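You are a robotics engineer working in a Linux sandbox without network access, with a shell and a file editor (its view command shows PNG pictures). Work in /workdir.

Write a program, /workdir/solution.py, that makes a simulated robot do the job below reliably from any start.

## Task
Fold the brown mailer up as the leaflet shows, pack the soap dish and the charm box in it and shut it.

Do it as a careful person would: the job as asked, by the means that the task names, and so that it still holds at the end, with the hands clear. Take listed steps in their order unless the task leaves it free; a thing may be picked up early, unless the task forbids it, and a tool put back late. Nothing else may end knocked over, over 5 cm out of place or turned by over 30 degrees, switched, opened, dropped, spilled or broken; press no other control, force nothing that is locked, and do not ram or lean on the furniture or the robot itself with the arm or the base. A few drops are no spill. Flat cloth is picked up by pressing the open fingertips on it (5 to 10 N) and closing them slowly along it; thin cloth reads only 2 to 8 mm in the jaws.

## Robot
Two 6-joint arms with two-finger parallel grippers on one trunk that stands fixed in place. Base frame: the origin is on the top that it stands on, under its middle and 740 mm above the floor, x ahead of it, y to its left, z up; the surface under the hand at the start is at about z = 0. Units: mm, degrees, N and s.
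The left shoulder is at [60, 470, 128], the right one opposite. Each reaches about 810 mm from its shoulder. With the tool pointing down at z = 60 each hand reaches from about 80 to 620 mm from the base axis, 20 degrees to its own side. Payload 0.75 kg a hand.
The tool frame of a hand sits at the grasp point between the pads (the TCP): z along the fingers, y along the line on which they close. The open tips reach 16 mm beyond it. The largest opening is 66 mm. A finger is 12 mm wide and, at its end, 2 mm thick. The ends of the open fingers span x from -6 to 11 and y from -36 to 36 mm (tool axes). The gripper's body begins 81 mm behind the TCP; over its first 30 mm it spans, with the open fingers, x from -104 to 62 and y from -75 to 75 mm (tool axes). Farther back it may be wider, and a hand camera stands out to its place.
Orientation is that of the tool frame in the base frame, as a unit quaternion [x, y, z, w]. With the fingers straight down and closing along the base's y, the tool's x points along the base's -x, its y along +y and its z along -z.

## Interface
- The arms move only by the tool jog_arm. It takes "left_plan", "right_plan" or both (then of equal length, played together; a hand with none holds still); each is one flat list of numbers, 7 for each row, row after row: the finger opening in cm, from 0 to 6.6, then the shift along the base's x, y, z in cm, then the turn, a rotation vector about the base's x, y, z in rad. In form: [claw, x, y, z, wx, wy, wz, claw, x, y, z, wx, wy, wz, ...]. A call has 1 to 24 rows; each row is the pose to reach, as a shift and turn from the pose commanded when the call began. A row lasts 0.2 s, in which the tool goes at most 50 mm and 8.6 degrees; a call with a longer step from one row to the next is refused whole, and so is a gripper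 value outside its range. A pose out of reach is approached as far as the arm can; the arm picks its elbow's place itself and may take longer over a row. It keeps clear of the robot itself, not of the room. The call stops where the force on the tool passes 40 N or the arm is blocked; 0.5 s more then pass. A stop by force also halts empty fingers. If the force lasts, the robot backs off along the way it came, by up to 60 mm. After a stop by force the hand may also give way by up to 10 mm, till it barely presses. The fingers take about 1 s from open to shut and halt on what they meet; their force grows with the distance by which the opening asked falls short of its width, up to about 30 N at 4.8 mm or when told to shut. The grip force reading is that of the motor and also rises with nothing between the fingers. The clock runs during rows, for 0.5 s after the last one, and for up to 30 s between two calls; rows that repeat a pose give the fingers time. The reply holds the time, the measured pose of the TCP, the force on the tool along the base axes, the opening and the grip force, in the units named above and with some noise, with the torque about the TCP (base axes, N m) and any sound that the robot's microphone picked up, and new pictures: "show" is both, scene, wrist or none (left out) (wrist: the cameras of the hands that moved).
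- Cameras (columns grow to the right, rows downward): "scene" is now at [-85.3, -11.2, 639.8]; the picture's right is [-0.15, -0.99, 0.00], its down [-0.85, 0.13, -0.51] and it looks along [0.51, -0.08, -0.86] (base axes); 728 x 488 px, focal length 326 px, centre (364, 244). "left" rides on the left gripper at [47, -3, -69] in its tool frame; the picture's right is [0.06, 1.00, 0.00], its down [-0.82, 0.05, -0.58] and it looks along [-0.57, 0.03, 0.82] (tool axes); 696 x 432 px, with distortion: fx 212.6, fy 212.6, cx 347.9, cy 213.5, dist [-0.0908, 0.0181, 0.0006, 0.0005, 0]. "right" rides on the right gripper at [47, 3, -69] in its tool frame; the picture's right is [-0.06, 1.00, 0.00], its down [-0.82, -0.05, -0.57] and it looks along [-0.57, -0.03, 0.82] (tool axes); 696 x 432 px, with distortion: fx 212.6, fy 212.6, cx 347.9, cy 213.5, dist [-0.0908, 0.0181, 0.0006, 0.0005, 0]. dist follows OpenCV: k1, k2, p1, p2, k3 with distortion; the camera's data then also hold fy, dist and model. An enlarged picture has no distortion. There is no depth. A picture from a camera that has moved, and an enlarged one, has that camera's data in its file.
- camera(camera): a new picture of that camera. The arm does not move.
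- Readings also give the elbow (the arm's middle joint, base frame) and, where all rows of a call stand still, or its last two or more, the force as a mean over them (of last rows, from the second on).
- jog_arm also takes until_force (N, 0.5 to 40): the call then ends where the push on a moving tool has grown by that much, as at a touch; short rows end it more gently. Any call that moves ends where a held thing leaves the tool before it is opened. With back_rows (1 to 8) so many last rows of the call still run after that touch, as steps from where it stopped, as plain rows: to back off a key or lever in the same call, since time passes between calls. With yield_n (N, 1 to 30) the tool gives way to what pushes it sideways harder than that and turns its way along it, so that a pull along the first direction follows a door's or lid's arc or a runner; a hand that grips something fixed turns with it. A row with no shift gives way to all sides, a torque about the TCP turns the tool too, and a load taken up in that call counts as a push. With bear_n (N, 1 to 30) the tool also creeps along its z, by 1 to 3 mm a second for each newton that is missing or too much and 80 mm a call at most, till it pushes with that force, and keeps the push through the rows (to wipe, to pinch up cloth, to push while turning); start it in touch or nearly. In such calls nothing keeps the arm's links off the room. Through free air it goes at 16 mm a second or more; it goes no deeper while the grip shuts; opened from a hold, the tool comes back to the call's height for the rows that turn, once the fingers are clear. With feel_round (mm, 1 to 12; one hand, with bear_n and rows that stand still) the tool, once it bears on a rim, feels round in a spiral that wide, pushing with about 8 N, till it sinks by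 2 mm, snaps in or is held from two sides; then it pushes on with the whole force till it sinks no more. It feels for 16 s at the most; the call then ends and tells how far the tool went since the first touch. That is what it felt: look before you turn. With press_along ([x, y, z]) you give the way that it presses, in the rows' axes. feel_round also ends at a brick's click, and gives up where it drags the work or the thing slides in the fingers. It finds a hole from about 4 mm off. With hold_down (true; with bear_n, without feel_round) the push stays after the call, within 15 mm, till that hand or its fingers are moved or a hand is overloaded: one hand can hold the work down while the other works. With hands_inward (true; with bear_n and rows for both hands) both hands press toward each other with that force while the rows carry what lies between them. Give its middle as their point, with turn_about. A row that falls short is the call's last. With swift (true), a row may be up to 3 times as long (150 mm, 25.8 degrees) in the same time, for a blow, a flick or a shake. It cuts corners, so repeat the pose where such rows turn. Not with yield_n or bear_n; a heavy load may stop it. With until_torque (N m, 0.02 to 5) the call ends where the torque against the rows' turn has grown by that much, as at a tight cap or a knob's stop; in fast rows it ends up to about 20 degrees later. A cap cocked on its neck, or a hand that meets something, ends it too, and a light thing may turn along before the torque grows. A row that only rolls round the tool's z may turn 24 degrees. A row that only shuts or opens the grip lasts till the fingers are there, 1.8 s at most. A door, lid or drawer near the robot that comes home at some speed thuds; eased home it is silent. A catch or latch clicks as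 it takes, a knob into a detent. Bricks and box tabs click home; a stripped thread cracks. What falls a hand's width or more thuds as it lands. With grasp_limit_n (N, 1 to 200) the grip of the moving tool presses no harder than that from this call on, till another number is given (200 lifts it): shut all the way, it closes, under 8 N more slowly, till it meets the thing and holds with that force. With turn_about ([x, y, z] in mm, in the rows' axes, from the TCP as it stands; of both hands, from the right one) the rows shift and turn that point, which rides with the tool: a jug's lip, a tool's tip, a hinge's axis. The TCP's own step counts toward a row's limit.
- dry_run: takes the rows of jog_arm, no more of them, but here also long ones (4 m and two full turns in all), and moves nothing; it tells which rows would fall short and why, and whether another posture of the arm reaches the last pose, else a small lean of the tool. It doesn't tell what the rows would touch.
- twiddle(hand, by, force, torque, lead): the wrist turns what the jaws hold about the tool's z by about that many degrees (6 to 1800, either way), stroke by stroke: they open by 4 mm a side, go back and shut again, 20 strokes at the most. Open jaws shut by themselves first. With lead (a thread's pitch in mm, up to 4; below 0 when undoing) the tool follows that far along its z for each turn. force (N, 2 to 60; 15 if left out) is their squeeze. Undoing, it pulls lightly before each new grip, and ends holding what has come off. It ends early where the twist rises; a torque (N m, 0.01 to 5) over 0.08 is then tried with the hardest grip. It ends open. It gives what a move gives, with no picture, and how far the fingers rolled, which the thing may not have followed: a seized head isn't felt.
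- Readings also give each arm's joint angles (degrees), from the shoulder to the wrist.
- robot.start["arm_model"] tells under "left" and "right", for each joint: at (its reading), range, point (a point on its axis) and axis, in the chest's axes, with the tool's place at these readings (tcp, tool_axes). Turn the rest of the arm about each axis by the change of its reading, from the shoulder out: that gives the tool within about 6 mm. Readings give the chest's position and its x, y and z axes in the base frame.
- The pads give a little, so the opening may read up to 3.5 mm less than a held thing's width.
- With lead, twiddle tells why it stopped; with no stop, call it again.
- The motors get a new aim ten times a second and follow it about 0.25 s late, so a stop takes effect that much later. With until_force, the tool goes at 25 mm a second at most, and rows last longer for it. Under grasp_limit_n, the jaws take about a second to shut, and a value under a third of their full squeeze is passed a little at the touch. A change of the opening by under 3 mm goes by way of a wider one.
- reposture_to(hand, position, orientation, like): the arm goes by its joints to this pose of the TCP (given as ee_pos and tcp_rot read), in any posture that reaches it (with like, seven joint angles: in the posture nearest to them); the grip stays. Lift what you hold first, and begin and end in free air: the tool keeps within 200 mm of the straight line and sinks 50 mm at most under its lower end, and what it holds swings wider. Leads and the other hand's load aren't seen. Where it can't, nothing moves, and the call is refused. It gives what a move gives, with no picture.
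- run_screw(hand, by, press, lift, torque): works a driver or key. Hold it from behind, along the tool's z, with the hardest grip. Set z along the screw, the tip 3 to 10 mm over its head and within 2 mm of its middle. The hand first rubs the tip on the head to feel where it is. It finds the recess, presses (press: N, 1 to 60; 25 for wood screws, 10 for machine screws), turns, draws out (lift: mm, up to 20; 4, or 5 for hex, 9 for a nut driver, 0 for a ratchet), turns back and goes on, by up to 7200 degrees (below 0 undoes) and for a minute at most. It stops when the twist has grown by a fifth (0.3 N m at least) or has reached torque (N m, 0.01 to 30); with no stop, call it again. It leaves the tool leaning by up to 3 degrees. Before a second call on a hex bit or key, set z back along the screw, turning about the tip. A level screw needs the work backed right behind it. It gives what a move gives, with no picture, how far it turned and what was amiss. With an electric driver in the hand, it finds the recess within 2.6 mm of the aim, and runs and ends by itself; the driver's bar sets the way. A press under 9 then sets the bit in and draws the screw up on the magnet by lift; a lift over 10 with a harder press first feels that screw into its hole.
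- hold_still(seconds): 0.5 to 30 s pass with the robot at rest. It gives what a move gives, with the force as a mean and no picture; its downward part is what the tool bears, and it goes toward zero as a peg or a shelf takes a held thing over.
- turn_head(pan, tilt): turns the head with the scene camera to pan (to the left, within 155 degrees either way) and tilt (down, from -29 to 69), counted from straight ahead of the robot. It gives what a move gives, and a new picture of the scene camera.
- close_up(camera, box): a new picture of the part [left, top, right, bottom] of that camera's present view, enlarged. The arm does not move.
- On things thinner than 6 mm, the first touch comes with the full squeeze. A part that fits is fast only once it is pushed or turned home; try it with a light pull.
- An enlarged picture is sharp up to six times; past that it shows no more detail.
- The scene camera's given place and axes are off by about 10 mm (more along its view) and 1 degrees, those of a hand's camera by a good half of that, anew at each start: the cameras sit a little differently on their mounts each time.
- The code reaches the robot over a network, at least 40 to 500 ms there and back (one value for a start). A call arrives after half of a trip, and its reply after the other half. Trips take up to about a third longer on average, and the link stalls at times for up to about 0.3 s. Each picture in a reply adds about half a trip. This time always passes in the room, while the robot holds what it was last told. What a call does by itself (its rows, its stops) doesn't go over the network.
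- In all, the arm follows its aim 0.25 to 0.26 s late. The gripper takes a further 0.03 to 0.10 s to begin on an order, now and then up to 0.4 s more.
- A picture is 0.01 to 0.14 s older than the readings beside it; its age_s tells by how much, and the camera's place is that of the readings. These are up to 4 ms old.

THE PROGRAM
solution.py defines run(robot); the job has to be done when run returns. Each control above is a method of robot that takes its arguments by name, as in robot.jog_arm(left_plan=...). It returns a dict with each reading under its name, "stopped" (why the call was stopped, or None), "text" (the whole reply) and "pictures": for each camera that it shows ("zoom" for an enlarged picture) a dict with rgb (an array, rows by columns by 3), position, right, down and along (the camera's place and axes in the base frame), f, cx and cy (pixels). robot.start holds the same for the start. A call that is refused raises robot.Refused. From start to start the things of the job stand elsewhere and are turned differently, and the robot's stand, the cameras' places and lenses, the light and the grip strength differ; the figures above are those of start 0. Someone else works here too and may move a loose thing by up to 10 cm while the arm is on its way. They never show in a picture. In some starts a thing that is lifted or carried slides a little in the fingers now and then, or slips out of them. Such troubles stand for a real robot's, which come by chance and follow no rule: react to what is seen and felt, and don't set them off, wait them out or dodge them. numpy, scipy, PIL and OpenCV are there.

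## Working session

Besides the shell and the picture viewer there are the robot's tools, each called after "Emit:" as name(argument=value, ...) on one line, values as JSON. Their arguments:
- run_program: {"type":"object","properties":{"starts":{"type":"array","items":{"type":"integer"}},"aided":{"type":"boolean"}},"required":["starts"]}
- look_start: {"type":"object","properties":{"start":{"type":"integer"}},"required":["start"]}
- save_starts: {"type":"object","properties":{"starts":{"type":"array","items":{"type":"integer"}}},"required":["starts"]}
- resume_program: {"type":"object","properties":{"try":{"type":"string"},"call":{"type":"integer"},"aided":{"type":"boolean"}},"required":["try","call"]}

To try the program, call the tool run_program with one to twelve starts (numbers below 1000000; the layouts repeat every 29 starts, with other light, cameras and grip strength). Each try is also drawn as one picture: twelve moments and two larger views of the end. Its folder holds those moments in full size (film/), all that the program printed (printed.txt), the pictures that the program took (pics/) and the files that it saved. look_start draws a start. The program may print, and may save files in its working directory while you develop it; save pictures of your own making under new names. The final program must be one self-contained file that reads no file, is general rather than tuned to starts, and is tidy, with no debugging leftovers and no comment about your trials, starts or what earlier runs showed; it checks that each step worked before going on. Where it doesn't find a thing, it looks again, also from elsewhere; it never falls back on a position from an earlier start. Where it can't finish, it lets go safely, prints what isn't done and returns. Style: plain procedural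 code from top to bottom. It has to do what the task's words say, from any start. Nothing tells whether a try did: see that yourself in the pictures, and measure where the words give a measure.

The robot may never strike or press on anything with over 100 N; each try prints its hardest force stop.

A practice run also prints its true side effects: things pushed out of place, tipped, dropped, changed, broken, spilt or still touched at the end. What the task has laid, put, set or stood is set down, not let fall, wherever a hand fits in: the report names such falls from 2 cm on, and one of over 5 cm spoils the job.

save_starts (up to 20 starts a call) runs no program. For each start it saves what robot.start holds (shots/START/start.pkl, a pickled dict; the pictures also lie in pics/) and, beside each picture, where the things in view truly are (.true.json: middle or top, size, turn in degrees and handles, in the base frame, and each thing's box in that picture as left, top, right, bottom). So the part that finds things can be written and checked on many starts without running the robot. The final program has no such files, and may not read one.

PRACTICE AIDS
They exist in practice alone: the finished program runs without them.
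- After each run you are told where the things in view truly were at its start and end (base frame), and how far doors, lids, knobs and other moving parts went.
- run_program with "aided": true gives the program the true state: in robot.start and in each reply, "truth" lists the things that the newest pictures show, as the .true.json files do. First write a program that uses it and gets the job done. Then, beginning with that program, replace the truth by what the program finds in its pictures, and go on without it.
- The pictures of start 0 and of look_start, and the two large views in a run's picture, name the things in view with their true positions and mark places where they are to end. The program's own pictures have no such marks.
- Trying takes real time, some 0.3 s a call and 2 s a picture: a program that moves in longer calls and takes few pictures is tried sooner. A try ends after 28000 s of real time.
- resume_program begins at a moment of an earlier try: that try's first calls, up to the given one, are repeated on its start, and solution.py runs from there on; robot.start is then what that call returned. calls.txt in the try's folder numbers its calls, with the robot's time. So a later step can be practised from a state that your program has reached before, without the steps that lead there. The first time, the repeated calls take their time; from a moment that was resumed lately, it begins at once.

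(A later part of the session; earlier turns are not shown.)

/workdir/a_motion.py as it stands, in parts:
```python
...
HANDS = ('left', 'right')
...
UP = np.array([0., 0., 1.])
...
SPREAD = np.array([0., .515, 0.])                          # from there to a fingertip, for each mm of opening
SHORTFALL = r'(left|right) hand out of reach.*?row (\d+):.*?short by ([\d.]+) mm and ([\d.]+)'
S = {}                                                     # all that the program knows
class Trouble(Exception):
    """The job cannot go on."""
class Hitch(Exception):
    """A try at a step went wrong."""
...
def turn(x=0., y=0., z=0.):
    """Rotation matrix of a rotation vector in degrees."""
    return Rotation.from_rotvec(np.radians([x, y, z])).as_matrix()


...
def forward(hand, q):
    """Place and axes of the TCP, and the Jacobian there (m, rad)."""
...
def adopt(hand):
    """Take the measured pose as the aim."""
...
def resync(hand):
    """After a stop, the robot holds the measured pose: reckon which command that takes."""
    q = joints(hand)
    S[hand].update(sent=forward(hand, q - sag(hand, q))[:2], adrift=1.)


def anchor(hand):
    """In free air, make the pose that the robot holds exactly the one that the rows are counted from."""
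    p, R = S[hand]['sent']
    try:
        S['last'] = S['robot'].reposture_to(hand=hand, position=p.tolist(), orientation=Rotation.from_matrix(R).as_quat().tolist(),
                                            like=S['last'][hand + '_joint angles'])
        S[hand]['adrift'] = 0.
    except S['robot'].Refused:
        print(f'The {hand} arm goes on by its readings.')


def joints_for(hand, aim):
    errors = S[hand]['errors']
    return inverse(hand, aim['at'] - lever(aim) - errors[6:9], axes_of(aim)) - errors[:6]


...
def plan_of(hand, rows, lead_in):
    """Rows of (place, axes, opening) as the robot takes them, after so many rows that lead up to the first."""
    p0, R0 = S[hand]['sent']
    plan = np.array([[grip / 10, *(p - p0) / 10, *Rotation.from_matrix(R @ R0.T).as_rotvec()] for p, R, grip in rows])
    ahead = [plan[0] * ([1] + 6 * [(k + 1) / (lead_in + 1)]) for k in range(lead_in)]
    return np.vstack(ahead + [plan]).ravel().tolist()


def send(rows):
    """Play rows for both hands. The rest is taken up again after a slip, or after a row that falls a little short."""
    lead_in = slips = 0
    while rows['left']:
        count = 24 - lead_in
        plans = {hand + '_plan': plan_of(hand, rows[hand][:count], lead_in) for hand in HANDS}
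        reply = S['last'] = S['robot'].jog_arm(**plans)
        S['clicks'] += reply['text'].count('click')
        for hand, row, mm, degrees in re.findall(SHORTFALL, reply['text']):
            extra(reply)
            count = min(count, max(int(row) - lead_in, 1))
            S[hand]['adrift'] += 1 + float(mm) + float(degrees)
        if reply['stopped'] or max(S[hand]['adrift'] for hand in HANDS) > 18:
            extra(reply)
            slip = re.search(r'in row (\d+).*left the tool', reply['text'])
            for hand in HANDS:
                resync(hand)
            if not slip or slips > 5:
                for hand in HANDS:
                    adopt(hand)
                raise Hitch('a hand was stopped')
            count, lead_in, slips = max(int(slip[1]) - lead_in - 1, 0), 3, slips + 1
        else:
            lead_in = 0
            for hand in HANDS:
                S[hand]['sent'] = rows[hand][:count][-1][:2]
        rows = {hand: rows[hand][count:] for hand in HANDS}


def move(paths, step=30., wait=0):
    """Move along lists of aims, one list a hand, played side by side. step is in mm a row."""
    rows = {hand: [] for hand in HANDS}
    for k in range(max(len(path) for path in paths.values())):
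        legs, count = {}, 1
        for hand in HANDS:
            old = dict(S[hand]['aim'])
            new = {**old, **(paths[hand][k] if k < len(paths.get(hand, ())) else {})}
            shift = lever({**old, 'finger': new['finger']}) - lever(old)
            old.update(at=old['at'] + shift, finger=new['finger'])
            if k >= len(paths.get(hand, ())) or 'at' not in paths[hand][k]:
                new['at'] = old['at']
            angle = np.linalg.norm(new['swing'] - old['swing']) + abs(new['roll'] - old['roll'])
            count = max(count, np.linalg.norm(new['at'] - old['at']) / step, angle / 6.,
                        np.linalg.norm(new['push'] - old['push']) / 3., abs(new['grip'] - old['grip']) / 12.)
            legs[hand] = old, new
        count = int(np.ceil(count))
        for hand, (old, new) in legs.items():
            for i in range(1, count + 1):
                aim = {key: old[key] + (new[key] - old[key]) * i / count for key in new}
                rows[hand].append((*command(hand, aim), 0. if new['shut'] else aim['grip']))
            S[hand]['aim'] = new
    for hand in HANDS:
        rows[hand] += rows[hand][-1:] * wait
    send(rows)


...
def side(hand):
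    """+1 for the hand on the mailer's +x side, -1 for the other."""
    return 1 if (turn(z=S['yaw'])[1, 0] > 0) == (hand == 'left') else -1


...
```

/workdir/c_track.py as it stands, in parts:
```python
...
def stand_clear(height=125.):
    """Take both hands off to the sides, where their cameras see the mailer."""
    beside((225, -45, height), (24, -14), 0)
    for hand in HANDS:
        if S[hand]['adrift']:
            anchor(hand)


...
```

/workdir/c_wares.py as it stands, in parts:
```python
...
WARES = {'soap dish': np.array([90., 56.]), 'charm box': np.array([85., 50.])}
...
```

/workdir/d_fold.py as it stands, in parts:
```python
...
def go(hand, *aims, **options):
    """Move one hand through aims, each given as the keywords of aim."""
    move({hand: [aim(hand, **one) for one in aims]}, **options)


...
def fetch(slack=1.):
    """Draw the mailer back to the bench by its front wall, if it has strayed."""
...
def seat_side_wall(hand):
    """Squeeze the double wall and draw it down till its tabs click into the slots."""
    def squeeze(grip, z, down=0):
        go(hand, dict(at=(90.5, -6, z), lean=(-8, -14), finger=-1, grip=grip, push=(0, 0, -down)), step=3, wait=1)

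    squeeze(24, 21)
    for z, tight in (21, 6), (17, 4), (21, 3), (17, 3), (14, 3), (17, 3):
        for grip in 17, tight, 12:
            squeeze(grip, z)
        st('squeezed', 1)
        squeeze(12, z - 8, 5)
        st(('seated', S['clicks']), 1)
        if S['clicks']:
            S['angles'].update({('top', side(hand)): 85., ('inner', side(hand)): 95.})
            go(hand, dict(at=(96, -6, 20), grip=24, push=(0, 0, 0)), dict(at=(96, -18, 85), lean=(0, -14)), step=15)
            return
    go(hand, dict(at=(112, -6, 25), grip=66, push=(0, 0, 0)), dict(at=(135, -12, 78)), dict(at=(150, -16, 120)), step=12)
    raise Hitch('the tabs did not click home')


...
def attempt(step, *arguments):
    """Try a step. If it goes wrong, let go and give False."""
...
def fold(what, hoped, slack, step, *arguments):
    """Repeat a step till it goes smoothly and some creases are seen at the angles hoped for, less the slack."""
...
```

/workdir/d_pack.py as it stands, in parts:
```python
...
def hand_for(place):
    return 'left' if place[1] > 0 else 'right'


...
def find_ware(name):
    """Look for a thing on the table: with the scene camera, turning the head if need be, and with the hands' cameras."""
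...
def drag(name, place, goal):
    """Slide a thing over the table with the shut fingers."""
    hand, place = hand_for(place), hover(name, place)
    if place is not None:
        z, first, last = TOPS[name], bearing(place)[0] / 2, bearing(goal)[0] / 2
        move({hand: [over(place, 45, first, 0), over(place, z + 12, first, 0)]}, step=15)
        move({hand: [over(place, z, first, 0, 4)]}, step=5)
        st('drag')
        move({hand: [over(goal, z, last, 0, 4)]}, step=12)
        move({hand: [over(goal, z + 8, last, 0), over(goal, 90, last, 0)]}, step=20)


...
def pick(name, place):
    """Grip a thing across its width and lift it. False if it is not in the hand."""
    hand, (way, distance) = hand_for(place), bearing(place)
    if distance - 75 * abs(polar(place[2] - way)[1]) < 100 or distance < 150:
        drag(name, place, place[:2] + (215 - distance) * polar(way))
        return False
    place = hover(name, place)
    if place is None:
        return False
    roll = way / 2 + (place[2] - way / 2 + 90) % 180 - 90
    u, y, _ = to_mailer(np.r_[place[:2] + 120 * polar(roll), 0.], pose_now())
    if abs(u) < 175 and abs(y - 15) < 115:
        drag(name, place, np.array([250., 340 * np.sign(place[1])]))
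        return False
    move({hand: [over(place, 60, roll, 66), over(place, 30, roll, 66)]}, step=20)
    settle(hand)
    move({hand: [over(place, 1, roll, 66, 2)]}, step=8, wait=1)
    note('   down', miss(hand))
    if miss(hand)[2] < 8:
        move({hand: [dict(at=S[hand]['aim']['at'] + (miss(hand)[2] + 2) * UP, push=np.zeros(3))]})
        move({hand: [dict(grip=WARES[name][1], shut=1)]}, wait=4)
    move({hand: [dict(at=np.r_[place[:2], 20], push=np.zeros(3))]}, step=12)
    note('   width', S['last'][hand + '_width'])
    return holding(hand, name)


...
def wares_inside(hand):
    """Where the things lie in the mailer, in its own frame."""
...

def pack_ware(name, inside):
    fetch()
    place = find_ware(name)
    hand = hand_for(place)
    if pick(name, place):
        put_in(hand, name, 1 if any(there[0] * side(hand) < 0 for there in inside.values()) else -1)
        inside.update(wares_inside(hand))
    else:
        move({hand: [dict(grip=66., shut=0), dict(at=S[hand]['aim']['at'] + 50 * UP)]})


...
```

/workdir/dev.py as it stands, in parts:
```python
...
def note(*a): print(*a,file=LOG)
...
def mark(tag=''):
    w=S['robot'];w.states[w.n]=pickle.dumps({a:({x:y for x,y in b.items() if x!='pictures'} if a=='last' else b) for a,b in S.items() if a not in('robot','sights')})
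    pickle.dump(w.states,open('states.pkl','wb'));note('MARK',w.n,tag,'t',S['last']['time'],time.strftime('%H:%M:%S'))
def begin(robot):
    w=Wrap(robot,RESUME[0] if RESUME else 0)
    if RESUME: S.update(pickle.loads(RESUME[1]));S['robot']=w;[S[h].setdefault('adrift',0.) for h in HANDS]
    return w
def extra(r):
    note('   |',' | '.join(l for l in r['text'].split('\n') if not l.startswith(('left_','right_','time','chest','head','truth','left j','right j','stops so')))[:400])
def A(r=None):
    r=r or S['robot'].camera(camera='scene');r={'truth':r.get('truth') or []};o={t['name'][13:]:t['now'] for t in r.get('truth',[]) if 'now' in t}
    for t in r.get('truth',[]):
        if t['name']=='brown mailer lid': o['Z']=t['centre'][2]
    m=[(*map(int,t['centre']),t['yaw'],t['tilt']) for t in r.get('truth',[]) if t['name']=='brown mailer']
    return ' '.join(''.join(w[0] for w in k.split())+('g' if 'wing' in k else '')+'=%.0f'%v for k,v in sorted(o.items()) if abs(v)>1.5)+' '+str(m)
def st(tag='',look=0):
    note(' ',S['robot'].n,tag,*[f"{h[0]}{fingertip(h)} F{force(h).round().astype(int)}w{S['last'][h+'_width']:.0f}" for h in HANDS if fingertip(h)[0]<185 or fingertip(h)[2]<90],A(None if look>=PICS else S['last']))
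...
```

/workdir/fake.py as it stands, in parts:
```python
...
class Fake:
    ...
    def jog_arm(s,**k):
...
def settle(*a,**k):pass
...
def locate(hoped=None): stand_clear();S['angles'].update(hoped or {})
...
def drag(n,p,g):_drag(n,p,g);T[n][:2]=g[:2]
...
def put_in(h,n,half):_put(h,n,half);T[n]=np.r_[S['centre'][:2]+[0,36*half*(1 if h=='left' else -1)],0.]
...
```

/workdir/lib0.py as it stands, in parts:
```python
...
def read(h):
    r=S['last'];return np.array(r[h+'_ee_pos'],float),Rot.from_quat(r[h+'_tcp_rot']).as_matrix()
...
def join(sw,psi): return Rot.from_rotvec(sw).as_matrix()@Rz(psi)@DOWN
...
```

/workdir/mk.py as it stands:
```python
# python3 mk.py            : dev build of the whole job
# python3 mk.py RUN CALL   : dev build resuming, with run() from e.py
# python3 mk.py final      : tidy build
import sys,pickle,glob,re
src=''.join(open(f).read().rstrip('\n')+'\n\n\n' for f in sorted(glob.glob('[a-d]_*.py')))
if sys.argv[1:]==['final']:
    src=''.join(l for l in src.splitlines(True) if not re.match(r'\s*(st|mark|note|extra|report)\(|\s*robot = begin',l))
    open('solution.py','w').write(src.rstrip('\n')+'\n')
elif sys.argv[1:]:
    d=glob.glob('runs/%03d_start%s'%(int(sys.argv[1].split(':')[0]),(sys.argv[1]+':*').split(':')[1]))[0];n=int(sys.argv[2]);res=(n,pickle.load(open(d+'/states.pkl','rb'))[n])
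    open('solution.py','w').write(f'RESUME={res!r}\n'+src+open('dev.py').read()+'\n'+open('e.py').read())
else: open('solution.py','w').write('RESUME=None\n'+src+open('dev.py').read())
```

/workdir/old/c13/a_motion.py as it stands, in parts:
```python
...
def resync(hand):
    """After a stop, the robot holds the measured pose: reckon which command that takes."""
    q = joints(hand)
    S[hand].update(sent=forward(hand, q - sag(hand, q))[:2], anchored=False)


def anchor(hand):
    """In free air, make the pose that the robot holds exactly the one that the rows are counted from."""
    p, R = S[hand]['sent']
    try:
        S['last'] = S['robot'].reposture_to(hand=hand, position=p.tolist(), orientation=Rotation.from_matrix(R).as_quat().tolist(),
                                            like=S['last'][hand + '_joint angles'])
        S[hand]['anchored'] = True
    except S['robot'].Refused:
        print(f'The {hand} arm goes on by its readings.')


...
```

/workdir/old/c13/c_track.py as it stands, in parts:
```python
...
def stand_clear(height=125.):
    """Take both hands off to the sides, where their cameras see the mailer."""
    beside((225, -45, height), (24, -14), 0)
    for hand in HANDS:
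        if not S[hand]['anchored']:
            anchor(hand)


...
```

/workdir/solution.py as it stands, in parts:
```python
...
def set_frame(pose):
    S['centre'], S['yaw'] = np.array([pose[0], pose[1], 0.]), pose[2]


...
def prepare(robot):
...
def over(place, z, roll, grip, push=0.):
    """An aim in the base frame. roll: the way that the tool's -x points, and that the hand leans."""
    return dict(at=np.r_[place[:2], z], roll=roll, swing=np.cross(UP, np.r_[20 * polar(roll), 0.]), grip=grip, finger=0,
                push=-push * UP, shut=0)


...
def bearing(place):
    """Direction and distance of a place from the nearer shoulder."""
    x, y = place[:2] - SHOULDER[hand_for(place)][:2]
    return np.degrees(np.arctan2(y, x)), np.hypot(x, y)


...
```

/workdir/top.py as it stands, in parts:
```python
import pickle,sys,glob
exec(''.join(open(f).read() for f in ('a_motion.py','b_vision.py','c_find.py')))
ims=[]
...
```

```bash
cd /workdir && python3 - <<'EOF'
s=open('a_motion.py').read()
a=s.index('def send(rows):');b=s.index('def move(paths')
s=s[:a]+'''def send(rows):
    """Play rows for both hands. The rest is taken up again after a slip, or after a row that falls a little short."""
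    lead_in = slips = 0
    while rows['left']:
        count = 24 - lead_in
        plans = {hand + '_plan': plan_of(hand, rows[hand][:count], lead_in) for hand in HANDS}
        reply = S['last'] = S['robot'].jog_arm(**plans)
        S['clicks'] += reply['text'].count('click')
        short = re.findall(r'(left|right) hand out of reach.*?row (\\d+):.*?short by ([\\d.]+) mm', reply['text'])
        if reply['stopped'] or any(float(gap) > 20 for _, _, gap in short):
            extra(reply)
            slip = re.search(r'in row (\\d+).*left the tool', reply['text'])
            for hand in HANDS:
                resync(hand)
            if not slip or slips > 5:
                for hand in HANDS:
                    adopt(hand)
                raise Hitch('a hand was stopped')
            count, lead_in, slips = max(int(slip[1]) - lead_in - 1, 0), 3, slips + 1
        else:
            count, lead_in = min([count] + [max(int(row) - lead_in, 1) for _, row, _ in short]), len(short)
            for hand in HANDS:
                S[hand]['sent'] = rows[hand][:count][-1][:2]
            for hand, _, _ in short:
                extra(reply)
                S[hand]['anchored'] = False
                if not S[hand]['aim']['push'].any():
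                    resync(hand)
        rows = {hand: rows[hand][count:] for hand in HANDS}


'''+s[b:]
s=s.replace("[:2], adrift=1.)","[:2], anchored=False)").replace("S[hand]['adrift'] = 0.","S[hand]['anchored'] = True")
s=''.join(l for l in s.splitlines(True) if not l.startswith('SHORTFALL'))
open('a_motion.py','w').write(s)
s=open('c_track.py').read()
s=s.replace("if S[hand]['adrift']:","if not S[hand]['anchored']:")
open('c_track.py','w').write(s)
s=open('dev.py').read()
s=s.replace("[S[h].setdefault('adrift',0.) for h in HANDS]","[S[h].setdefault('anchored',True) for h in HANDS]")
open('dev.py','w').write(s)
EOF
python3 mk.py && cat >> solution.py <<'EOF'

def run(robot):
    robot=begin(robot);prepare(robot)
    set_frame((210.,0,90.));stand_clear()
    for place in ((30,-337),(136,-303),(65,-316),(79,-281),(100,-350),(160,-360),(0,-300),(30,-240),(64,-200)):
        place=np.array(place,float);way,dist=bearing(place);out=[]
        for name,roll in (('w/2',way/2),('3w/4',way*.75),('w',way),('w-60',way-60),('w-90',way-90),('w+45',way+45),('w+90',way+90)):
            a=over(place,4,roll,0);p,R=forward('right',joints_for('right',a))[:2]
            r=robot.dry_run(right_plan=plan_of('right',[(p+70*UP,R,0),(p,R,0)],0))
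            m=re.findall(r'row (\d+): ([^;]*);\s*short by ([\d.]+)',r['text'])
            out.append(f"{name}:"+(','.join(f'{k}{w[-4:]}{g}' for k,w,g in m) or ('ok' if 'short' not in r['text'] else r['text'][:200])))
        note(place,round(way),round(dist),' '.join(out))
    note(r['text'][:600])
EOF
```

```text
(no output)
```

Emit:
run_program(starts=[36], aided=true)

```text
start 36: the program ran to its end; ended at 9 s after 66 calls; force stops 0; side effects: none; picture: runs/102_start36/film.png
truly, at the start (base frame, mm): brown mailer middle [118.0, -41.0, 2.0], turned 92.0 degrees; soap dish middle [221.0, 286.0, 9.0], turned -80.0 degrees; brown mailer inside top [114.0, -41.0, 3.0], turned 92.0 degrees; charm box middle [30.0, -337.0, 9.0], turned -8.0 degrees; brown mailer front wall middle [204.0, -39.0, 2.0], turned to 0.0 degrees (shut 90.0, open 0.0); brown mailer right front ear middle [199.0, 71.0, 2.0], turned to -0.0 degrees (shut 90.0, open 0.0); brown mailer right outer wall middle [115.0, 77.0, 2.0], turned to -0.0 degrees (shut 90.0, open 0.0); brown mailer left front ear middle [206.0, -149.0, 2.0], turned to -0.0 degrees (shut 90.0, open 0.0); brown mailer right wall top middle [114.0, 109.0, 2.0], turned to 0.0 degrees (shut 90.0, open 0.0); brown mailer right inner wall middle [113.0, 142.0, 2.0], turned to 0.0 degrees (shut 90.0, open 0.0); brown mailer left outer wall middle [122.0, -159.0, 2.0], turned to -0.0 degrees (shut 90.0, open 0.0); brown mailer right back ear middle [30.0, 66.0, 2.0], turned to 0.0 degrees (shut 90.0, open 0.0); brown mailer back wall middle [32.0, -44.0, 2.0], turned to -0.0 degrees (shut 90.0, open 0.0); brown mailer left wall top middle [123.0, -192.0, 2.0], turned to 0.0 degrees (shut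 90.0, open 0.0); brown mailer left inner wall middle [124.0, -224.0, 2.0], turned to 0.0 degrees (shut 90.0, open 0.0); brown mailer left back ear middle [37.0, -154.0, 2.0], turned to 0.0 degrees (shut 90.0, open 0.0)
truly, at the end (base frame, mm): brown mailer middle [118.0, -41.0, 2.0], turned 92.0 degrees; soap dish middle [221.0, 286.0, 9.0], turned -80.0 degrees; brown mailer inside top [114.0, -41.0, 3.0], turned 92.0 degrees; charm box middle [30.0, -337.0, 9.0], turned -8.0 degrees; brown mailer left front ear middle [206.0, -149.0, 2.0], turned to -0.0 degrees (shut 90.0, open 0.0); brown mailer left inner wall middle [124.0, -224.0, 2.0], turned to 0.0 degrees (shut 90.0, open 0.0); brown mailer left wall top middle [123.0, -192.0, 2.0], turned to 0.0 degrees (shut 90.0, open 0.0); brown mailer left outer wall middle [122.0, -159.0, 2.0], turned to -0.0 degrees (shut 90.0, open 0.0); brown mailer right front ear middle [199.0, 71.0, 2.0], turned to -0.0 degrees (shut 90.0, open 0.0); brown mailer right inner wall middle [113.0, 142.0, 2.0], turned to 0.0 degrees (shut 90.0, open 0.0); brown mailer right wall top middle [114.0, 109.0, 2.0], turned to 0.0 degrees (shut 90.0, open 0.0); brown mailer front wall middle [204.0, -39.0, 2.0], turned to 0.0 degrees (shut 90.0, open 0.0); brown mailer right outer wall middle [115.0, 77.0, 2.0], turned to -0.0 degrees (shut 90.0, open 0.0); brown mailer left back ear middle [37.0, -154.0, 2.0], turned to 0.0 degrees (shut 90.0, open 0.0); brown mailer right back ear middle [30.0, 66.0, 2.0], turned to 0.0 degrees (shut 90.0, open 0.0); brown mailer back wall middle [32.0, -44.0, 2.0], turned to -0.0 degrees (shut 90.0, open 0.0)
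truly, parts that move: brown mailer front wall turns from 90 (shut) to 0 (open) degrees: 0 at the start, 0 to 0 on the way, 0 at the end; brown mailer right front ear turns from 90 (shut) to 0 (open) degrees: -0 at the start, -0 to -0 on the way, -0 at the end; brown mailer right outer wall turns from 90 (shut) to 0 (open) degrees: -0 at the start, -0 to -0 on the way, -0 at the end; brown mailer left front ear turns from 90 (shut) to 0 (open) degrees: -0 at the start, -0 to -0 on the way, -0 at the end; brown mailer right wall top turns from 90 (shut) to 0 (open) degrees: 0 at the start, 0 to 0 on the way, 0 at the end; brown mailer right inner wall turns from 90 (shut) to 0 (open) degrees: 0 at the start, 0 to 0 on the way, 0 at the end; brown mailer left outer wall turns from 90 (shut) to 0 (open) degrees: -0 at the start, -0 to -0 on the way, -0 at the end; brown mailer right back ear turns from 90 (shut) to 0 (open) degrees: 0 at the start, 0 to 0 on the way, 0 at the end
```

```bash
cd /workdir && cat runs/102_start36/log.txt | cut -c1-700
```

```text
[  30. -337.] 103 136 w/2:ok 3w/4:ok w:ok w-60:ok w-90:2body26.0 w+45:ok w+90:1der)121.0
[ 136. -303.] 66 183 w/2:ok 3w/4:ok w:ok w-60:ok w-90:ok w+45:ok w+90:ok
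[  65. -316.] 88 154 w/2:ok 3w/4:ok w:ok w-60:ok w-90:2body6.0 w+45:ok w+90:1der)108.0
[  79. -281.] 84 190 w/2:ok 3w/4:ok w:ok w-60:ok w-90:ok w+45:ok w+90:ok
[ 100. -350.] 72 126 w/2:ok 3w/4:ok w:ok w-60:2body16.0 w-90:2body47.0 w+45:ok w+90:2body39.0
[ 160. -360.] 48 149 w/2:ok 3w/4:ok w:ok w-60:ok w-90:2body7.0 w+45:ok w+90:2body9.0
[   0. -300.] 109 180 w/2:ok 3w/4:ok w:ok w-60:ok w-90:ok w+45:ok w+90:1der)131.0
[  30. -240.] 97 232 w/2:ok 3w/4:ok w:ok w-60:ok w-90:ok w+45:ok w+90:1der)120.0
[  64. -200.] 89 270 w/2:ok 3w/4:ok w:ok w-60:ok w-90:ok w+45:ok w+90:1der)108.0
right hand would fall short: row 1, 2 (row 1: joint 6 at its end (1 is at the shoulder); short by 108.0 mm and 88.0 degrees; another posture of the arm reaches the last pose)
```

```bash
cd /workdir && cat runs/100*/log.txt | cut -c1-200; for d in runs/089* runs/099* runs/101*; do echo $d $(grep "seated" $d/log.txt | sed -E "s/.*'seated', ([0-9])\).*/\1/" | tr '\n' ' '); done
```

```text
24 21 [88.5 -6.8 24.6] [-2. -1.  1.] 24.6 2.9 [90.3, 93.3, 67.0] 0
17 21 [83.5 -5.7 25.4] [-1. -0.  1.] 9.9 14.6 [90.4, 68.8, 111.2] 0
9 21 [86.7 -6.3 24.6] [-4.  0.  2.] 10.0 7.9 [90.4, 70.3, 109.8] 0
6 21 [88.9 -6.8 24.6] [-3. -1.  0.] 9.6 15.8 [90.4, 71.9, 108.2] 0
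3 21 [89.7 -6.5 25.2] [-3. -1.  2.] 9.4 28.6 [90.4, 71.1, 109.0] 0
12 21 [90.3 -7.3 24. ] [2. 1. 1.] 12.1 0.0 [89.7, 74.9, 104.2] 0
12 13 [87.9 -7.1 13.4] [-0. -0.  3.] 12.2 0.6 [89.9, 79.4, 99.8] 0
17 17 [89.9 -5.4 16.5] [ 2.  1. -0.] 17.4 0.1 [89.6, 79.4, 99.8] 0
7 17 [89.4 -5.3 19. ] [-3. -1.  0.] 9.6 16.5 [90.3, 80.0, 100.4] 2
12 17 [89.1 -6.4 21.1] [ 2.  2. -1.] 12.3 0.1 [89.6, 79.9, 99.3] 2
12 9 [90.2 -6.4  9.6] [-1.  1.  1.] 14.1 0.1 [89.9, 81.2, 98.1] 2
runs/089_start30 2 2
runs/089_start32 2 0 0 2
runs/089_start39 2 2
runs/089_start41 2 0 2
runs/089_start43 0 2 2
runs/089_start44 2 0 0 2
runs/089_start45 2 0 2
runs/089_start46 2 0 0 2
runs/089_start53 2 2
runs/089_start55 2 0 2
runs/099_start29 2 2
runs/099_start35 2 0 2
runs/099_start39 0 0 0 0 2 2
runs/099_start58 0 0 2 0 0 0 0 0 0
runs/099_start6 2 2
runs/099_start64 0 0 0 0 0 0 2 0 0 0 2
runs/101_start31 0 2 0 2
runs/101_start33 0 2 0 0 2
runs/101_start34 2 0 0 2
runs/101_start36 2 0 0 2
runs/101_start37 0 2 0 2
runs/101_start38 0 0 0 2 0 2
runs/101_start39 0 0 2 0 2
runs/101_start42 2 0 2
runs/101_start58 2 2
runs/101_start64 0 2 0 2
```

```bash
cd /workdir && python3 - <<'EOF'
s=open('d_fold.py').read()
old=s[s.index("    for z, tight in (21, 6)"):s.index("        st(('seated'")]
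new='''    for z, tight, loose in 2 * ((21, 9, 12), (17, 4, 12), (21, 4, 10.5), (17, 3, 12), (14, 3, 11)):
        for grip in 17, tight, loose:
            squeeze(grip, z)
        st('squeezed', 1)
        squeeze(loose, z - 8, 5)
'''
s=s.replace(old,new)
open('d_fold.py','w').write(s)
s=open('d_pack.py').read()
s=s.replace("bearing(place)[0] / 2, bearing(goal)[0] / 2","bearing(place)[0] * .8, bearing(goal)[0] / 2")
s=s.replace("< 100 or distance < 150","< 120 or distance < 150")
old=s[s.index("def pack_ware("):]
new='''def pack_ware(name, inside, shift):
    """shift: whether to slide the thing to a handier place first."""
    fetch()
    place = find_ware(name)
    hand = hand_for(place)
    if shift:
        drag(name, place, np.array([250., 320 * np.sign(place[1])]))
    elif pick(name, place):
        put_in(hand, name, 1 if any(there[0] * side(hand) < 0 for there in inside.values()) else -1)
        inside.update(wares_inside(hand))
    else:
        move({hand: [dict(grip=66., shut=0), dict(at=S[hand]['aim']['at'] + 50 * UP)]})


def push_to_middle(place):
    """Push a packed thing away from the side wall, so that the wing of the lid will pass beside it."""
    hand, y = 'left' if side('left') * place[0] < 0 else 'right', np.clip(place[1], -5, 6)
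    go(hand, dict(at=(-20, -35, 120), lean=(16, -20), mount=-90, grip=0, finger=0), dict(at=(-55, y - 22, 72)))
    settle(hand)
    go(hand, dict(at=(-68, y - 7, 30)), dict(at=(-72, y, 11)), step=10)
    st('beside')
    go(hand, dict(at=(-57, y, 11), push=(.5, 0, 0)), step=4)
    st('pushed')
    go(hand, dict(at=(-62, y, 14), push=(0, 0, 0)), dict(at=(-45, y - 24, 80)), dict(at=(0, -35, 125)), step=15)


def pack():
    inside = {}
    for name in WARES:
        for count in range(9):
            attempt(pack_ware, name, inside, count in (3, 6))
            locate()
            mark('packed')
            if name in inside:
                break
        else:
            raise Trouble(f'the {name} could not be put into the mailer')
    for place in inside.values():
        fold('push the things together', {}, 0, push_to_middle, place)
'''
s=s.replace(old,new)
open('d_pack.py','w').write(s)
s=open('dev.py').read()
s=s.replace("    return ' '.join(''.join(w[0]","    m+=[int(round(((np.array(t['centre'])-u['centre'])@turn(z=u['yaw']))[0])) for t in r.get('truth',[]) for u in r['truth'] if u['name']=='brown mailer' and t['name'] in WARES and t['centre'][2]>10]\n    return ' '.join(''.join(w[0]")
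open('dev.py','w').write(s)
EOF
python3 mk.py && for l in 7 6 16; do python3 fake.py $l | tail -4 | cut -c1-1200 | grep -v "^mark"; done
```

```text
time 756.1999999999973
{('post', 'f', 'hold'): 40, ('post', 'f', 'close_on_card'): 40, ('post', 'f', 'scoop'): 40}
time 839.9999999999959
{('post', 'f', 'stroke'): 22, ('leaflet', 'f', 'hold'): 31, ('leaflet', 'f', 'unhold'): 33, ('post', 'f', 'press_crease'): 34, ('leaflet', 'f', 'press_crease'): 23, ('leaflet', 'f', 'raise_back_wall'): 31, ('leaflet', 'f', 'sweep_ear'): 26, ('post', 'f', 'square_walls'): 35}
time 708.199999999998
{}
```

```bash
cd /workdir && head -c 20 solution.py && grep -c push_to_middle solution.py
```

```text
RESUME=None
import r2
```

Emit:
run_program(starts=[36,38,69,76,77,78,79,51,52,54,56,57], aided=true)

```text
start 36: the program ran to its end; ended at 854 s after 476 calls; force stops 0; side effects: none; picture: runs/103_start36/film.png
truly, at the start (base frame, mm): brown mailer middle [118.0, -41.0, 2.0], turned 92.0 degrees; soap dish middle [221.0, 286.0, 9.0], turned -80.0 degrees; brown mailer inside top [114.0, -41.0, 3.0], turned 92.0 degrees; charm box middle [30.0, -337.0, 9.0], turned -8.0 degrees; brown mailer front wall middle [204.0, -39.0, 2.0], turned to 0.0 degrees (shut 90.0, open 0.0); brown mailer right front ear middle [199.0, 71.0, 2.0], turned to -0.0 degrees (shut 90.0, open 0.0); brown mailer right outer wall middle [115.0, 77.0, 2.0], turned to -0.0 degrees (shut 90.0, open 0.0); brown mailer left front ear middle [206.0, -149.0, 2.0], turned to -0.0 degrees (shut 90.0, open 0.0); brown mailer right wall top middle [114.0, 109.0, 2.0], turned to 0.0 degrees (shut 90.0, open 0.0); brown mailer right inner wall middle [113.0, 142.0, 2.0], turned to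 0.0 degrees (shut 90.0, open 0.0); brown mailer left outer wall middle [122.0, -159.0, 2.0], turned to -0.0 degrees (shut 90.0, open 0.0); brown mailer right back ear middle [30.0, 66.0, 2.0], turned to 0.0 degrees (shut 90.0, open 0.0); brown mailer back wall middle [32.0, -44.0, 2.0], turned to -0.0 degrees (shut 90.0, open 0.0); brown mailer left wall top middle [123.0, -192.0, 2.0], turned to 0.0 degrees (shut 90.0, open 0.0); brown mailer left inner wall middle [124.0, -224.0, 2.0], turned to 0.0 degrees (shut 90.0, open 0.0); brown mailer left back ear middle [37.0, -154.0, 2.0], turned to 0.0 degrees (shut 90.0, open 0.0)
truly, at the end (base frame, mm): brown mailer middle [201.0, 1.0, 2.0], turned 85.0 degrees; brown mailer right wall top middle [208.0, 86.0, 61.0], turned to 84.5 degrees (shut 90.0, open 0.0); brown mailer left wall top middle [193.0, -84.0, 61.0], turned to 86.2 degrees (shut 90.0, open 0.0); brown mailer right outer wall middle [208.0, 89.0, 31.0], turned to 89.6 degrees (shut 90.0, open 0.0); brown mailer right inner wall middle [208.0, 82.0, 32.0], turned to 94.7 degrees (shut 90.0, open 0.0); brown mailer left outer wall middle [193.0, -87.0, 31.0], turned to 89.5 degrees (shut 90.0, open 0.0); brown mailer right lid wing middle [207.0, 74.0, 37.0], turned to 100.1 degrees (shut 90.0, open 0.0); brown mailer left inner wall middle [194.0, -80.0, 32.0], turned to 93.1 degrees (shut 90.0, open 0.0); brown mailer left lid wing middle [194.0, -73.0, 37.0], turned to 98.0 degrees (shut 90.0, open 0.0); brown mailer lid middle [200.0, 1.0, 58.0], turned to 91.1 degrees (shut 90.0, open 0.0); brown mailer front wall middle [257.0, -4.0, 31.0], turned to 89.1 degrees (shut 90.0, open 0.0); brown mailer tuck flap middle [254.0, -4.0, 30.0], turned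 to 88.5 degrees (shut 90.0, open 0.0); brown mailer back wall middle [145.0, 6.0, 31.0], turned to 91.3 degrees (shut 90.0, open 0.0)
truly, parts that move: brown mailer front wall turns from 90 (shut) to 0 (open) degrees: 0 at the start, 0 to 149.5 on the way, 89.1 at the end; brown mailer right front ear turns from 90 (shut) to 0 (open) degrees: -0 at the start, -31.6 to 152.7 on the way, 89.5 at the end; brown mailer right outer wall turns from 90 (shut) to 0 (open) degrees: -0 at the start, -0.1 to 90.4 on the way, 89.6 at the end; brown mailer left front ear turns from 90 (shut) to 0 (open) degrees: -0 at the start, -31.6 to 149.5 on the way, 89.5 at the end; brown mailer right wall top turns from 90 (shut) to 0 (open) degrees: 0 at the start, 0 to 90.5 on the way, 84.5 at the end; brown mailer right inner wall turns from 90 (shut) to 0 (open) degrees: 0 at the start, 0 to 110.7 on the way, 94.7 at the end; brown mailer left outer wall turns from 90 (shut) to 0 (open) degrees: -0 at the start, -0 to 90.5 on the way, 89.5 at the end; brown mailer right back ear turns from 90 (shut) to 0 (open) degrees: 0 at the start, -27.8 to 146.8 on the way, 89.5 at the end
The mailer is folded, packed and shut.

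start 38: the program ran to its end; ended at 873 s after 452 calls; force stops 0; side effects: none; picture: runs/103_start38/film.png
truly, at the start (base frame, mm): brown mailer middle [181.0, -19.0, 2.0], turned 80.0 degrees; soap dish middle [117.0, 319.0, 9.0], turned -145.0 degrees; brown mailer inside top [177.0, -18.0, 3.0], turned 80.0 degrees; charm box middle [290.0, -229.0, 9.0], turned 122.0 degrees; brown mailer left front ear middle [245.0, -142.0, 2.0], turned to -0.0 degrees (shut 90.0, open 0.0); brown mailer front wall middle [265.0, -34.0, 2.0], turned to 0.0 degrees (shut 90.0, open 0.0); brown mailer left outer wall middle [160.0, -135.0, 2.0], turned to -0.0 degrees (shut 90.0, open 0.0); brown mailer left wall top middle [155.0, -168.0, 2.0], turned to 0.0 degrees (shut 90.0, open 0.0); brown mailer right front ear middle [283.0, 74.0, 2.0], turned to -0.0 degrees (shut 90.0, open 0.0); brown mailer right inner wall middle [213.0, 161.0, 2.0], turned to 0.0 degrees (shut 90.0, open 0.0); brown mailer right wall top middle [207.0, 130.0, 2.0], turned to 0.0 degrees (shut 90.0, open 0.0); brown mailer left inner wall middle [149.0, -199.0, 2.0], turned to 0.0 degrees (shut 90.0, open 0.0); brown mailer right outer wall middle [201.0, 97.0, 2.0], turned to -0.0 degrees (shut 90.0, open 0.0); brown mailer left back ear middle [78.0, -112.0, 2.0], turned to 0.0 degrees (shut 90.0, open 0.0); brown mailer back wall middle [96.0, -4.0, 2.0], turned to -0.0 degrees (shut 90.0, open 0.0); brown mailer right back ear middle [117.0, 104.0, 2.0], turned to 0.0 degrees (shut 90.0, open 0.0)
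truly, at the end (base frame, mm): brown mailer middle [217.0, 0.0, 2.0], turned 93.0 degrees; brown mailer left wall top middle [222.0, -85.0, 61.0], turned to 85.1 degrees (shut 90.0, open 0.0); brown mailer right wall top middle [212.0, 85.0, 61.0], turned to 86.2 degrees (shut 90.0, open 0.0); brown mailer left front ear middle [254.0, -83.0, 30.0], turned to 89.5 degrees (shut 90.0, open 0.0); brown mailer left outer wall middle [222.0, -88.0, 31.0], turned to 89.5 degrees (shut 90.0, open 0.0); brown mailer right front ear middle [244.0, 87.0, 30.0], turned to 89.5 degrees (shut 90.0, open 0.0); brown mailer left inner wall middle [222.0, -81.0, 32.0], turned to 94.2 degrees (shut 90.0, open 0.0); brown mailer right outer wall middle [212.0, 88.0, 31.0], turned to 89.5 degrees (shut 90.0, open 0.0); brown mailer left lid wing middle [217.0, -73.0, 37.0], turned to 101.7 degrees (shut 90.0, open 0.0); brown mailer right inner wall middle [213.0, 81.0, 32.0], turned to 93.1 degrees (shut 90.0, open 0.0); brown mailer right lid wing middle [209.0, 75.0, 37.0], turned to 94.1 degrees (shut 90.0, open 0.0); brown mailer lid middle [213.0, 0.0, 58.0], turned to 94.8 degrees (shut 90.0, open 0.0); brown mailer front wall middle [274.0, 3.0, 31.0], turned to 89.6 degrees (shut 90.0, open 0.0); brown mailer tuck flap middle [269.0, 3.0, 30.0], turned to 84.4 degrees (shut 90.0, open 0.0); brown mailer back wall middle [160.0, -3.0, 31.0], turned to 87.6 degrees (shut 90.0, open 0.0)
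truly, parts that move: brown mailer left front ear turns from 90 (shut) to 0 (open) degrees: -0 at the start, -35.4 to 149.6 on the way, 89.5 at the end; brown mailer front wall turns from 90 (shut) to 0 (open) degrees: 0 at the start, 0 to 150.4 on the way, 89.6 at the end; brown mailer left outer wall turns from 90 (shut) to 0 (open) degrees: -0 at the start, -0 to 90.4 on the way, 89.5 at the end; brown mailer left wall top turns from 90 (shut) to 0 (open) degrees: 0 at the start, 0 to 91.3 on the way, 85.1 at the end; brown mailer right front ear turns from 90 (shut) to 0 (open) degrees: -0 at the start, -35.4 to 153.3 on the way, 89.5 at the end; brown mailer right inner wall turns from 90 (shut) to 0 (open) degrees: 0 at the start, 0 to 107 on the way, 93.1 at the end; brown mailer right wall top turns from 90 (shut) to 0 (open) degrees: 0 at the start, 0 to 97.9 on the way, 86.2 at the end; brown mailer left inner wall turns from 90 (shut) to 0 (open) degrees: 0 at the start, 0 to 107.6 on the way, 94.2 at the end
The mailer is folded, packed and shut.

start 69: the program ran to its end; ended at 797 s after 445 calls; force stops 0; side effects: none; picture: runs/103_start69/film.png
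truly, at the start (base frame, mm): brown mailer middle [165.0, -61.0, 2.0], turned 62.0 degrees; soap dish middle [177.0, 260.0, 9.0], turned 11.0 degrees; brown mailer inside top [161.0, -59.0, 3.0], turned 62.0 degrees; charm box middle [150.0, -346.0, 9.0], turned -155.0 degrees; brown mailer right front ear middle [291.0, -3.0, 2.0], turned to -0.0 degrees (shut 90.0, open 0.0); brown mailer right inner wall middle [250.0, 102.0, 2.0], turned to 0.0 degrees (shut 90.0, open 0.0); brown mailer right wall top middle [235.0, 73.0, 2.0], turned to 0.0 degrees (shut 90.0, open 0.0); brown mailer right outer wall middle [220.0, 44.0, 2.0], turned to -0.0 degrees (shut 90.0, open 0.0); brown mailer front wall middle [241.0, -100.0, 2.0], turned to 0.0 degrees (shut 90.0, open 0.0); brown mailer right back ear middle [141.0, 76.0, 2.0], turned to 0.0 degrees (shut 90.0, open 0.0); brown mailer left front ear middle [189.0, -197.0, 2.0], turned to -0.0 degrees (shut 90.0, open 0.0); brown mailer back wall middle [89.0, -21.0, 2.0], turned to -0.0 degrees (shut 90.0, open 0.0); brown mailer right lid wing middle [59.0, 106.0, 2.0], turned to 0.0 degrees (shut 90.0, open 0.0); brown mailer left outer wall middle [110.0, -165.0, 2.0], turned to -0.0 degrees (shut 90.0, open 0.0); brown mailer left wall top middle [95.0, -194.0, 2.0], turned to -0.0 degrees (shut 90.0, open 0.0); brown mailer left inner wall middle [80.0, -223.0, 2.0], turned to 0.0 degrees (shut 90.0, open 0.0)
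truly, at the end (base frame, mm): brown mailer left wall top middle [232.0, -97.0, 61.0], turned to 85.8 degrees (shut 90.0, open 0.0); brown mailer right wall top middle [237.0, 74.0, 61.0], turned to 84.6 degrees (shut 90.0, open 0.0); brown mailer left front ear middle [264.0, -97.0, 30.0], turned to 89.5 degrees (shut 90.0, open 0.0); brown mailer left outer wall middle [232.0, -100.0, 31.0], turned to 89.5 degrees (shut 90.0, open 0.0); brown mailer right front ear middle [269.0, 73.0, 30.0], turned to 89.5 degrees (shut 90.0, open 0.0); brown mailer right outer wall middle [237.0, 77.0, 31.0], turned to 89.5 degrees (shut 90.0, open 0.0); brown mailer left inner wall middle [232.0, -93.0, 32.0], turned to 93.5 degrees (shut 90.0, open 0.0); brown mailer right inner wall middle [237.0, 70.0, 32.0], turned to 94.7 degrees (shut 90.0, open 0.0); brown mailer left lid wing middle [228.0, -85.0, 37.0], turned to 98.7 degrees (shut 90.0, open 0.0); brown mailer right lid wing middle [232.0, 63.0, 37.0], turned to 97.5 degrees (shut 90.0, open 0.0); brown mailer lid middle [230.0, -11.0, 58.0], turned to 95.4 degrees (shut 90.0, open 0.0); brown mailer front wall middle [291.0, -13.0, 31.0], turned to 89.0 degrees (shut 90.0, open 0.0); brown mailer tuck flap middle [286.0, -13.0, 30.0], turned to 83.7 degrees (shut 90.0, open 0.0); brown mailer back wall middle [176.0, -10.0, 31.0], turned to 87.0 degrees (shut 90.0, open 0.0)
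truly, parts that move: brown mailer right front ear turns from 90 (shut) to 0 (open) degrees: -0 at the start, -27.8 to 150.9 on the way, 89.5 at the end; brown mailer right inner wall turns from 90 (shut) to 0 (open) degrees: 0 at the start, 0 to 111.2 on the way, 94.7 at the end; brown mailer right wall top turns from 90 (shut) to 0 (open) degrees: 0 at the start, 0 to 98.3 on the way, 84.6 at the end; brown mailer right outer wall turns from 90 (shut) to 0 (open) degrees: -0 at the start, -0.1 to 90.5 on the way, 89.5 at the end; brown mailer front wall turns from 90 (shut) to 0 (open) degrees: 0 at the start, 0 to 148.5 on the way, 89 at the end; brown mailer right back ear turns from 90 (shut) to 0 (open) degrees: 0 at the start, -27.1 to 148 on the way, 89.5 at the end; brown mailer left front ear turns from 90 (shut) to 0 (open) degrees: -0 at the start, -27.8 to 155.8 on the way, 89.5 at the end; brown mailer back wall turns from 90 (shut) to 0 (open) degrees: -0 at the start, -0.1 to 147.6 on the way, 87 at the end
The mailer is folded, packed and shut.

start 76: the program ran to its end; ended at 804 s after 439 calls; force stops 0; side effects: none; picture: runs/103_start76/film.png
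truly, at the start (base frame, mm): brown mailer middle [202.0, 54.0, 2.0], turned 74.0 degrees; soap dish middle [138.0, 315.0, 9.0], turned -55.0 degrees; brown mailer inside top [198.0, 56.0, 3.0], turned 74.0 degrees; charm box middle [88.0, -287.0, 9.0], turned 49.0 degrees; brown mailer left front ear middle [253.0, -74.0, 2.0], turned to -0.0 degrees (shut 90.0, open 0.0); brown mailer front wall middle [284.0, 31.0, 2.0], turned to 0.0 degrees (shut 90.0, open 0.0); brown mailer right inner wall middle [252.0, 231.0, 2.0], turned to 0.0 degrees (shut 90.0, open 0.0); brown mailer right wall top middle [243.0, 199.0, 2.0], turned to 0.0 degrees (shut 90.0, open 0.0); brown mailer right front ear middle [313.0, 137.0, 2.0], turned to -0.0 degrees (shut 90.0, open 0.0); brown mailer left outer wall middle [169.0, -59.0, 2.0], turned to -0.0 degrees (shut 90.0, open 0.0); brown mailer right outer wall middle [234.0, 168.0, 2.0], turned to -0.0 degrees (shut 90.0, open 0.0); brown mailer left wall top middle [160.0, -91.0, 2.0], turned to 0.0 degrees (shut 90.0, open 0.0); brown mailer left inner wall middle [151.0, -122.0, 2.0], turned to 0.0 degrees (shut 90.0, open 0.0); brown mailer right back ear middle [151.0, 183.0, 2.0], turned to 0.0 degrees (shut 90.0, open 0.0); brown mailer left back ear middle [90.0, -28.0, 2.0], turned to 0.0 degrees (shut 90.0, open 0.0); brown mailer back wall middle [119.0, 78.0, 2.0], turned to -0.0 degrees (shut 90.0, open 0.0)
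truly, at the end (base frame, mm): brown mailer middle [234.0, -8.0, 2.0], turned 91.0 degrees; brown mailer left wall top middle [236.0, -93.0, 61.0], turned to 85.1 degrees (shut 90.0, open 0.0); brown mailer right wall top middle [233.0, 78.0, 61.0], turned to 85.7 degrees (shut 90.0, open 0.0); brown mailer left outer wall middle [236.0, -96.0, 31.0], turned to 89.5 degrees (shut 90.0, open 0.0); brown mailer left inner wall middle [236.0, -89.0, 32.0], turned to 94.2 degrees (shut 90.0, open 0.0); brown mailer right outer wall middle [233.0, 81.0, 31.0], turned to 89.5 degrees (shut 90.0, open 0.0); brown mailer left lid wing middle [234.0, -82.0, 37.0], turned to 97.5 degrees (shut 90.0, open 0.0); brown mailer right inner wall middle [233.0, 74.0, 32.0], turned to 93.6 degrees (shut 90.0, open 0.0); brown mailer right lid wing middle [232.0, 66.0, 37.0], turned to 99.2 degrees (shut 90.0, open 0.0); brown mailer lid middle [233.0, -8.0, 58.0], turned to 92.3 degrees (shut 90.0, open 0.0); brown mailer front wall middle [291.0, -7.0, 31.0], turned to 90.1 degrees (shut 90.0, open 0.0); brown mailer tuck flap middle [288.0, -7.0, 30.0], turned to 87.1 degrees (shut 90.0, open 0.0); brown mailer back wall middle [178.0, -8.0, 31.0], turned to 90.1 degrees (shut 90.0, open 0.0)
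truly, parts that move: brown mailer left front ear turns from 90 (shut) to 0 (open) degrees: -0 at the start, -33 to 150.9 on the way, 89.5 at the end; brown mailer front wall turns from 90 (shut) to 0 (open) degrees: 0 at the start, 0 to 149.8 on the way, 90.1 at the end; brown mailer right inner wall turns from 90 (shut) to 0 (open) degrees: 0 at the start, 0 to 109.8 on the way, 93.6 at the end; brown mailer right wall top turns from 90 (shut) to 0 (open) degrees: 0 at the start, 0 to 97.5 on the way, 85.7 at the end; brown mailer right front ear turns from 90 (shut) to 0 (open) degrees: -0 at the start, -33 to 151.2 on the way, 89.5 at the end; brown mailer left outer wall turns from 90 (shut) to 0 (open) degrees: -0 at the start, -0 to 90.4 on the way, 89.5 at the end; brown mailer right outer wall turns from 90 (shut) to 0 (open) degrees: -0 at the start, -0 to 90.5 on the way, 89.5 at the end; brown mailer left wall top turns from 90 (shut) to 0 (open) degrees: 0 at the start, 0 to 91.8 on the way, 85.1 at the end
The mailer is folded, packed and shut.

start 77: the program ran to its end; ended at 850 s after 465 calls; force stops 0; side effects: none; picture: runs/103_start77/film.png
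truly, at the start (base frame, mm): brown mailer middle [227.0, -28.0, 2.0], turned 72.0 degrees; soap dish middle [124.0, 200.0, 9.0], turned -4.0 degrees; brown mailer inside top [223.0, -27.0, 3.0], turned 72.0 degrees; charm box middle [77.0, -281.0, 9.0], turned -82.0 degrees; brown mailer right front ear middle [341.0, 51.0, 2.0], turned to -0.0 degrees (shut 90.0, open 0.0); brown mailer right outer wall middle [263.0, 84.0, 2.0], turned to -0.0 degrees (shut 90.0, open 0.0); brown mailer right wall top middle [273.0, 116.0, 2.0], turned to 0.0 degrees (shut 90.0, open 0.0); brown mailer right inner wall middle [282.0, 146.0, 2.0], turned to 0.0 degrees (shut 90.0, open 0.0); brown mailer left front ear middle [275.0, -158.0, 2.0], turned to -0.0 degrees (shut 90.0, open 0.0); brown mailer front wall middle [309.0, -54.0, 2.0], turned to 0.0 degrees (shut 90.0, open 0.0); brown mailer right back ear middle [180.0, 102.0, 2.0], turned to 0.0 degrees (shut 90.0, open 0.0); brown mailer left wall top middle [181.0, -172.0, 2.0], turned to 0.0 degrees (shut 90.0, open 0.0); brown mailer left outer wall middle [191.0, -141.0, 2.0], turned to -0.0 degrees (shut 90.0, open 0.0); brown mailer left inner wall middle [172.0, -203.0, 2.0], turned to 0.0 degrees (shut 90.0, open 0.0); brown mailer back wall middle [145.0, -2.0, 2.0], turned to -0.0 degrees (shut 90.0, open 0.0); brown mailer right lid wing middle [94.0, 118.0, 2.0], turned to 0.0 degrees (shut 90.0, open 0.0)
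truly, at the end (base frame, mm): brown mailer middle [240.0, -3.0, 2.0], turned 89.0 degrees; brown mailer left wall top middle [238.0, -88.0, 61.0], turned to 85.9 degrees (shut 90.0, open 0.0); brown mailer right wall top middle [241.0, 82.0, 61.0], turned to 84.7 degrees (shut 90.0, open 0.0); brown mailer left outer wall middle [238.0, -92.0, 31.0], turned to 89.5 degrees (shut 90.0, open 0.0); brown mailer right outer wall middle [241.0, 85.0, 31.0], turned to 89.5 degrees (shut 90.0, open 0.0); brown mailer left inner wall middle [238.0, -85.0, 32.0], turned to 93.4 degrees (shut 90.0, open 0.0); brown mailer left lid wing middle [238.0, -79.0, 37.0], turned to 94.5 degrees (shut 90.0, open 0.0); brown mailer right inner wall middle [241.0, 78.0, 32.0], turned to 94.6 degrees (shut 90.0, open 0.0); brown mailer right lid wing middle [241.0, 71.0, 37.0], turned to 96.6 degrees (shut 90.0, open 0.0); brown mailer lid middle [239.0, -3.0, 58.0], turned to 91.1 degrees (shut 90.0, open 0.0); brown mailer front wall middle [297.0, -4.0, 31.0], turned to 89.1 degrees (shut 90.0, open 0.0); brown mailer back wall middle [184.0, -2.0, 31.0], turned to 91.3 degrees (shut 90.0, open 0.0)
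truly, parts that move: brown mailer right front ear turns from 90 (shut) to 0 (open) degrees: -0 at the start, -33.6 to 150.8 on the way, 89.5 at the end; brown mailer right outer wall turns from 90 (shut) to 0 (open) degrees: -0 at the start, -0 to 90.5 on the way, 89.5 at the end; brown mailer right wall top turns from 90 (shut) to 0 (open) degrees: 0 at the start, 0 to 97.5 on the way, 84.7 at the end; brown mailer right inner wall turns from 90 (shut) to 0 (open) degrees: 0 at the start, 0 to 111 on the way, 94.6 at the end; brown mailer left front ear turns from 90 (shut) to 0 (open) degrees: -0 at the start, -33.6 to 151.8 on the way, 89.5 at the end; brown mailer front wall turns from 90 (shut) to 0 (open) degrees: 0 at the start, 0 to 150 on the way, 89.1 at the end; brown mailer right back ear turns from 90 (shut) to 0 (open) degrees: 0 at the start, -22.7 to 146.8 on the way, 89.5 at the end; brown mailer left wall top turns from 90 (shut) to 0 (open) degrees: 0 at the start, 0 to 91.5 on the way, 85.9 at the end
The mailer is folded, packed and shut.

start 78: the program ran to its end; ended at 876 s after 484 calls; force stops 0; side effects: none; picture: runs/103_start78/film.png
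truly, at the start (base frame, mm): brown mailer middle [222.0, 25.0, 2.0], turned 105.0 degrees; soap dish middle [24.0, 261.0, 9.0], turned -27.0 degrees; brown mailer inside top [218.0, 24.0, 3.0], turned 105.0 degrees; charm box middle [76.0, -277.0, 9.0], turned -158.0 degrees; brown mailer left front ear middle [333.0, -59.0, 2.0], turned to -0.0 degrees (shut 90.0, open 0.0); brown mailer left wall top middle [262.0, -121.0, 2.0], turned to 0.0 degrees (shut 90.0, open 0.0); brown mailer left inner wall middle [270.0, -152.0, 2.0], turned to 0.0 degrees (shut 90.0, open 0.0); brown mailer left outer wall middle [253.0, -89.0, 2.0], turned to -0.0 degrees (shut 90.0, open 0.0); brown mailer left back ear middle [169.0, -103.0, 2.0], turned to 0.0 degrees (shut 90.0, open 0.0); brown mailer right front ear middle [275.0, 153.0, 2.0], turned to -0.0 degrees (shut 90.0, open 0.0); brown mailer front wall middle [305.0, 47.0, 2.0], turned to 0.0 degrees (shut 90.0, open 0.0); brown mailer right outer wall middle [191.0, 139.0, 2.0], turned to -0.0 degrees (shut 90.0, open 0.0); brown mailer right wall top middle [183.0, 170.0, 2.0], turned to 0.0 degrees (shut 90.0, open 0.0); brown mailer right inner wall middle [174.0, 202.0, 2.0], turned to 0.0 degrees (shut 90.0, open 0.0); brown mailer back wall middle [139.0, 2.0, 2.0], turned to -0.0 degrees (shut 90.0, open 0.0); brown mailer left lid wing middle [83.0, -115.0, 2.0], turned to 0.0 degrees (shut 90.0, open 0.0)
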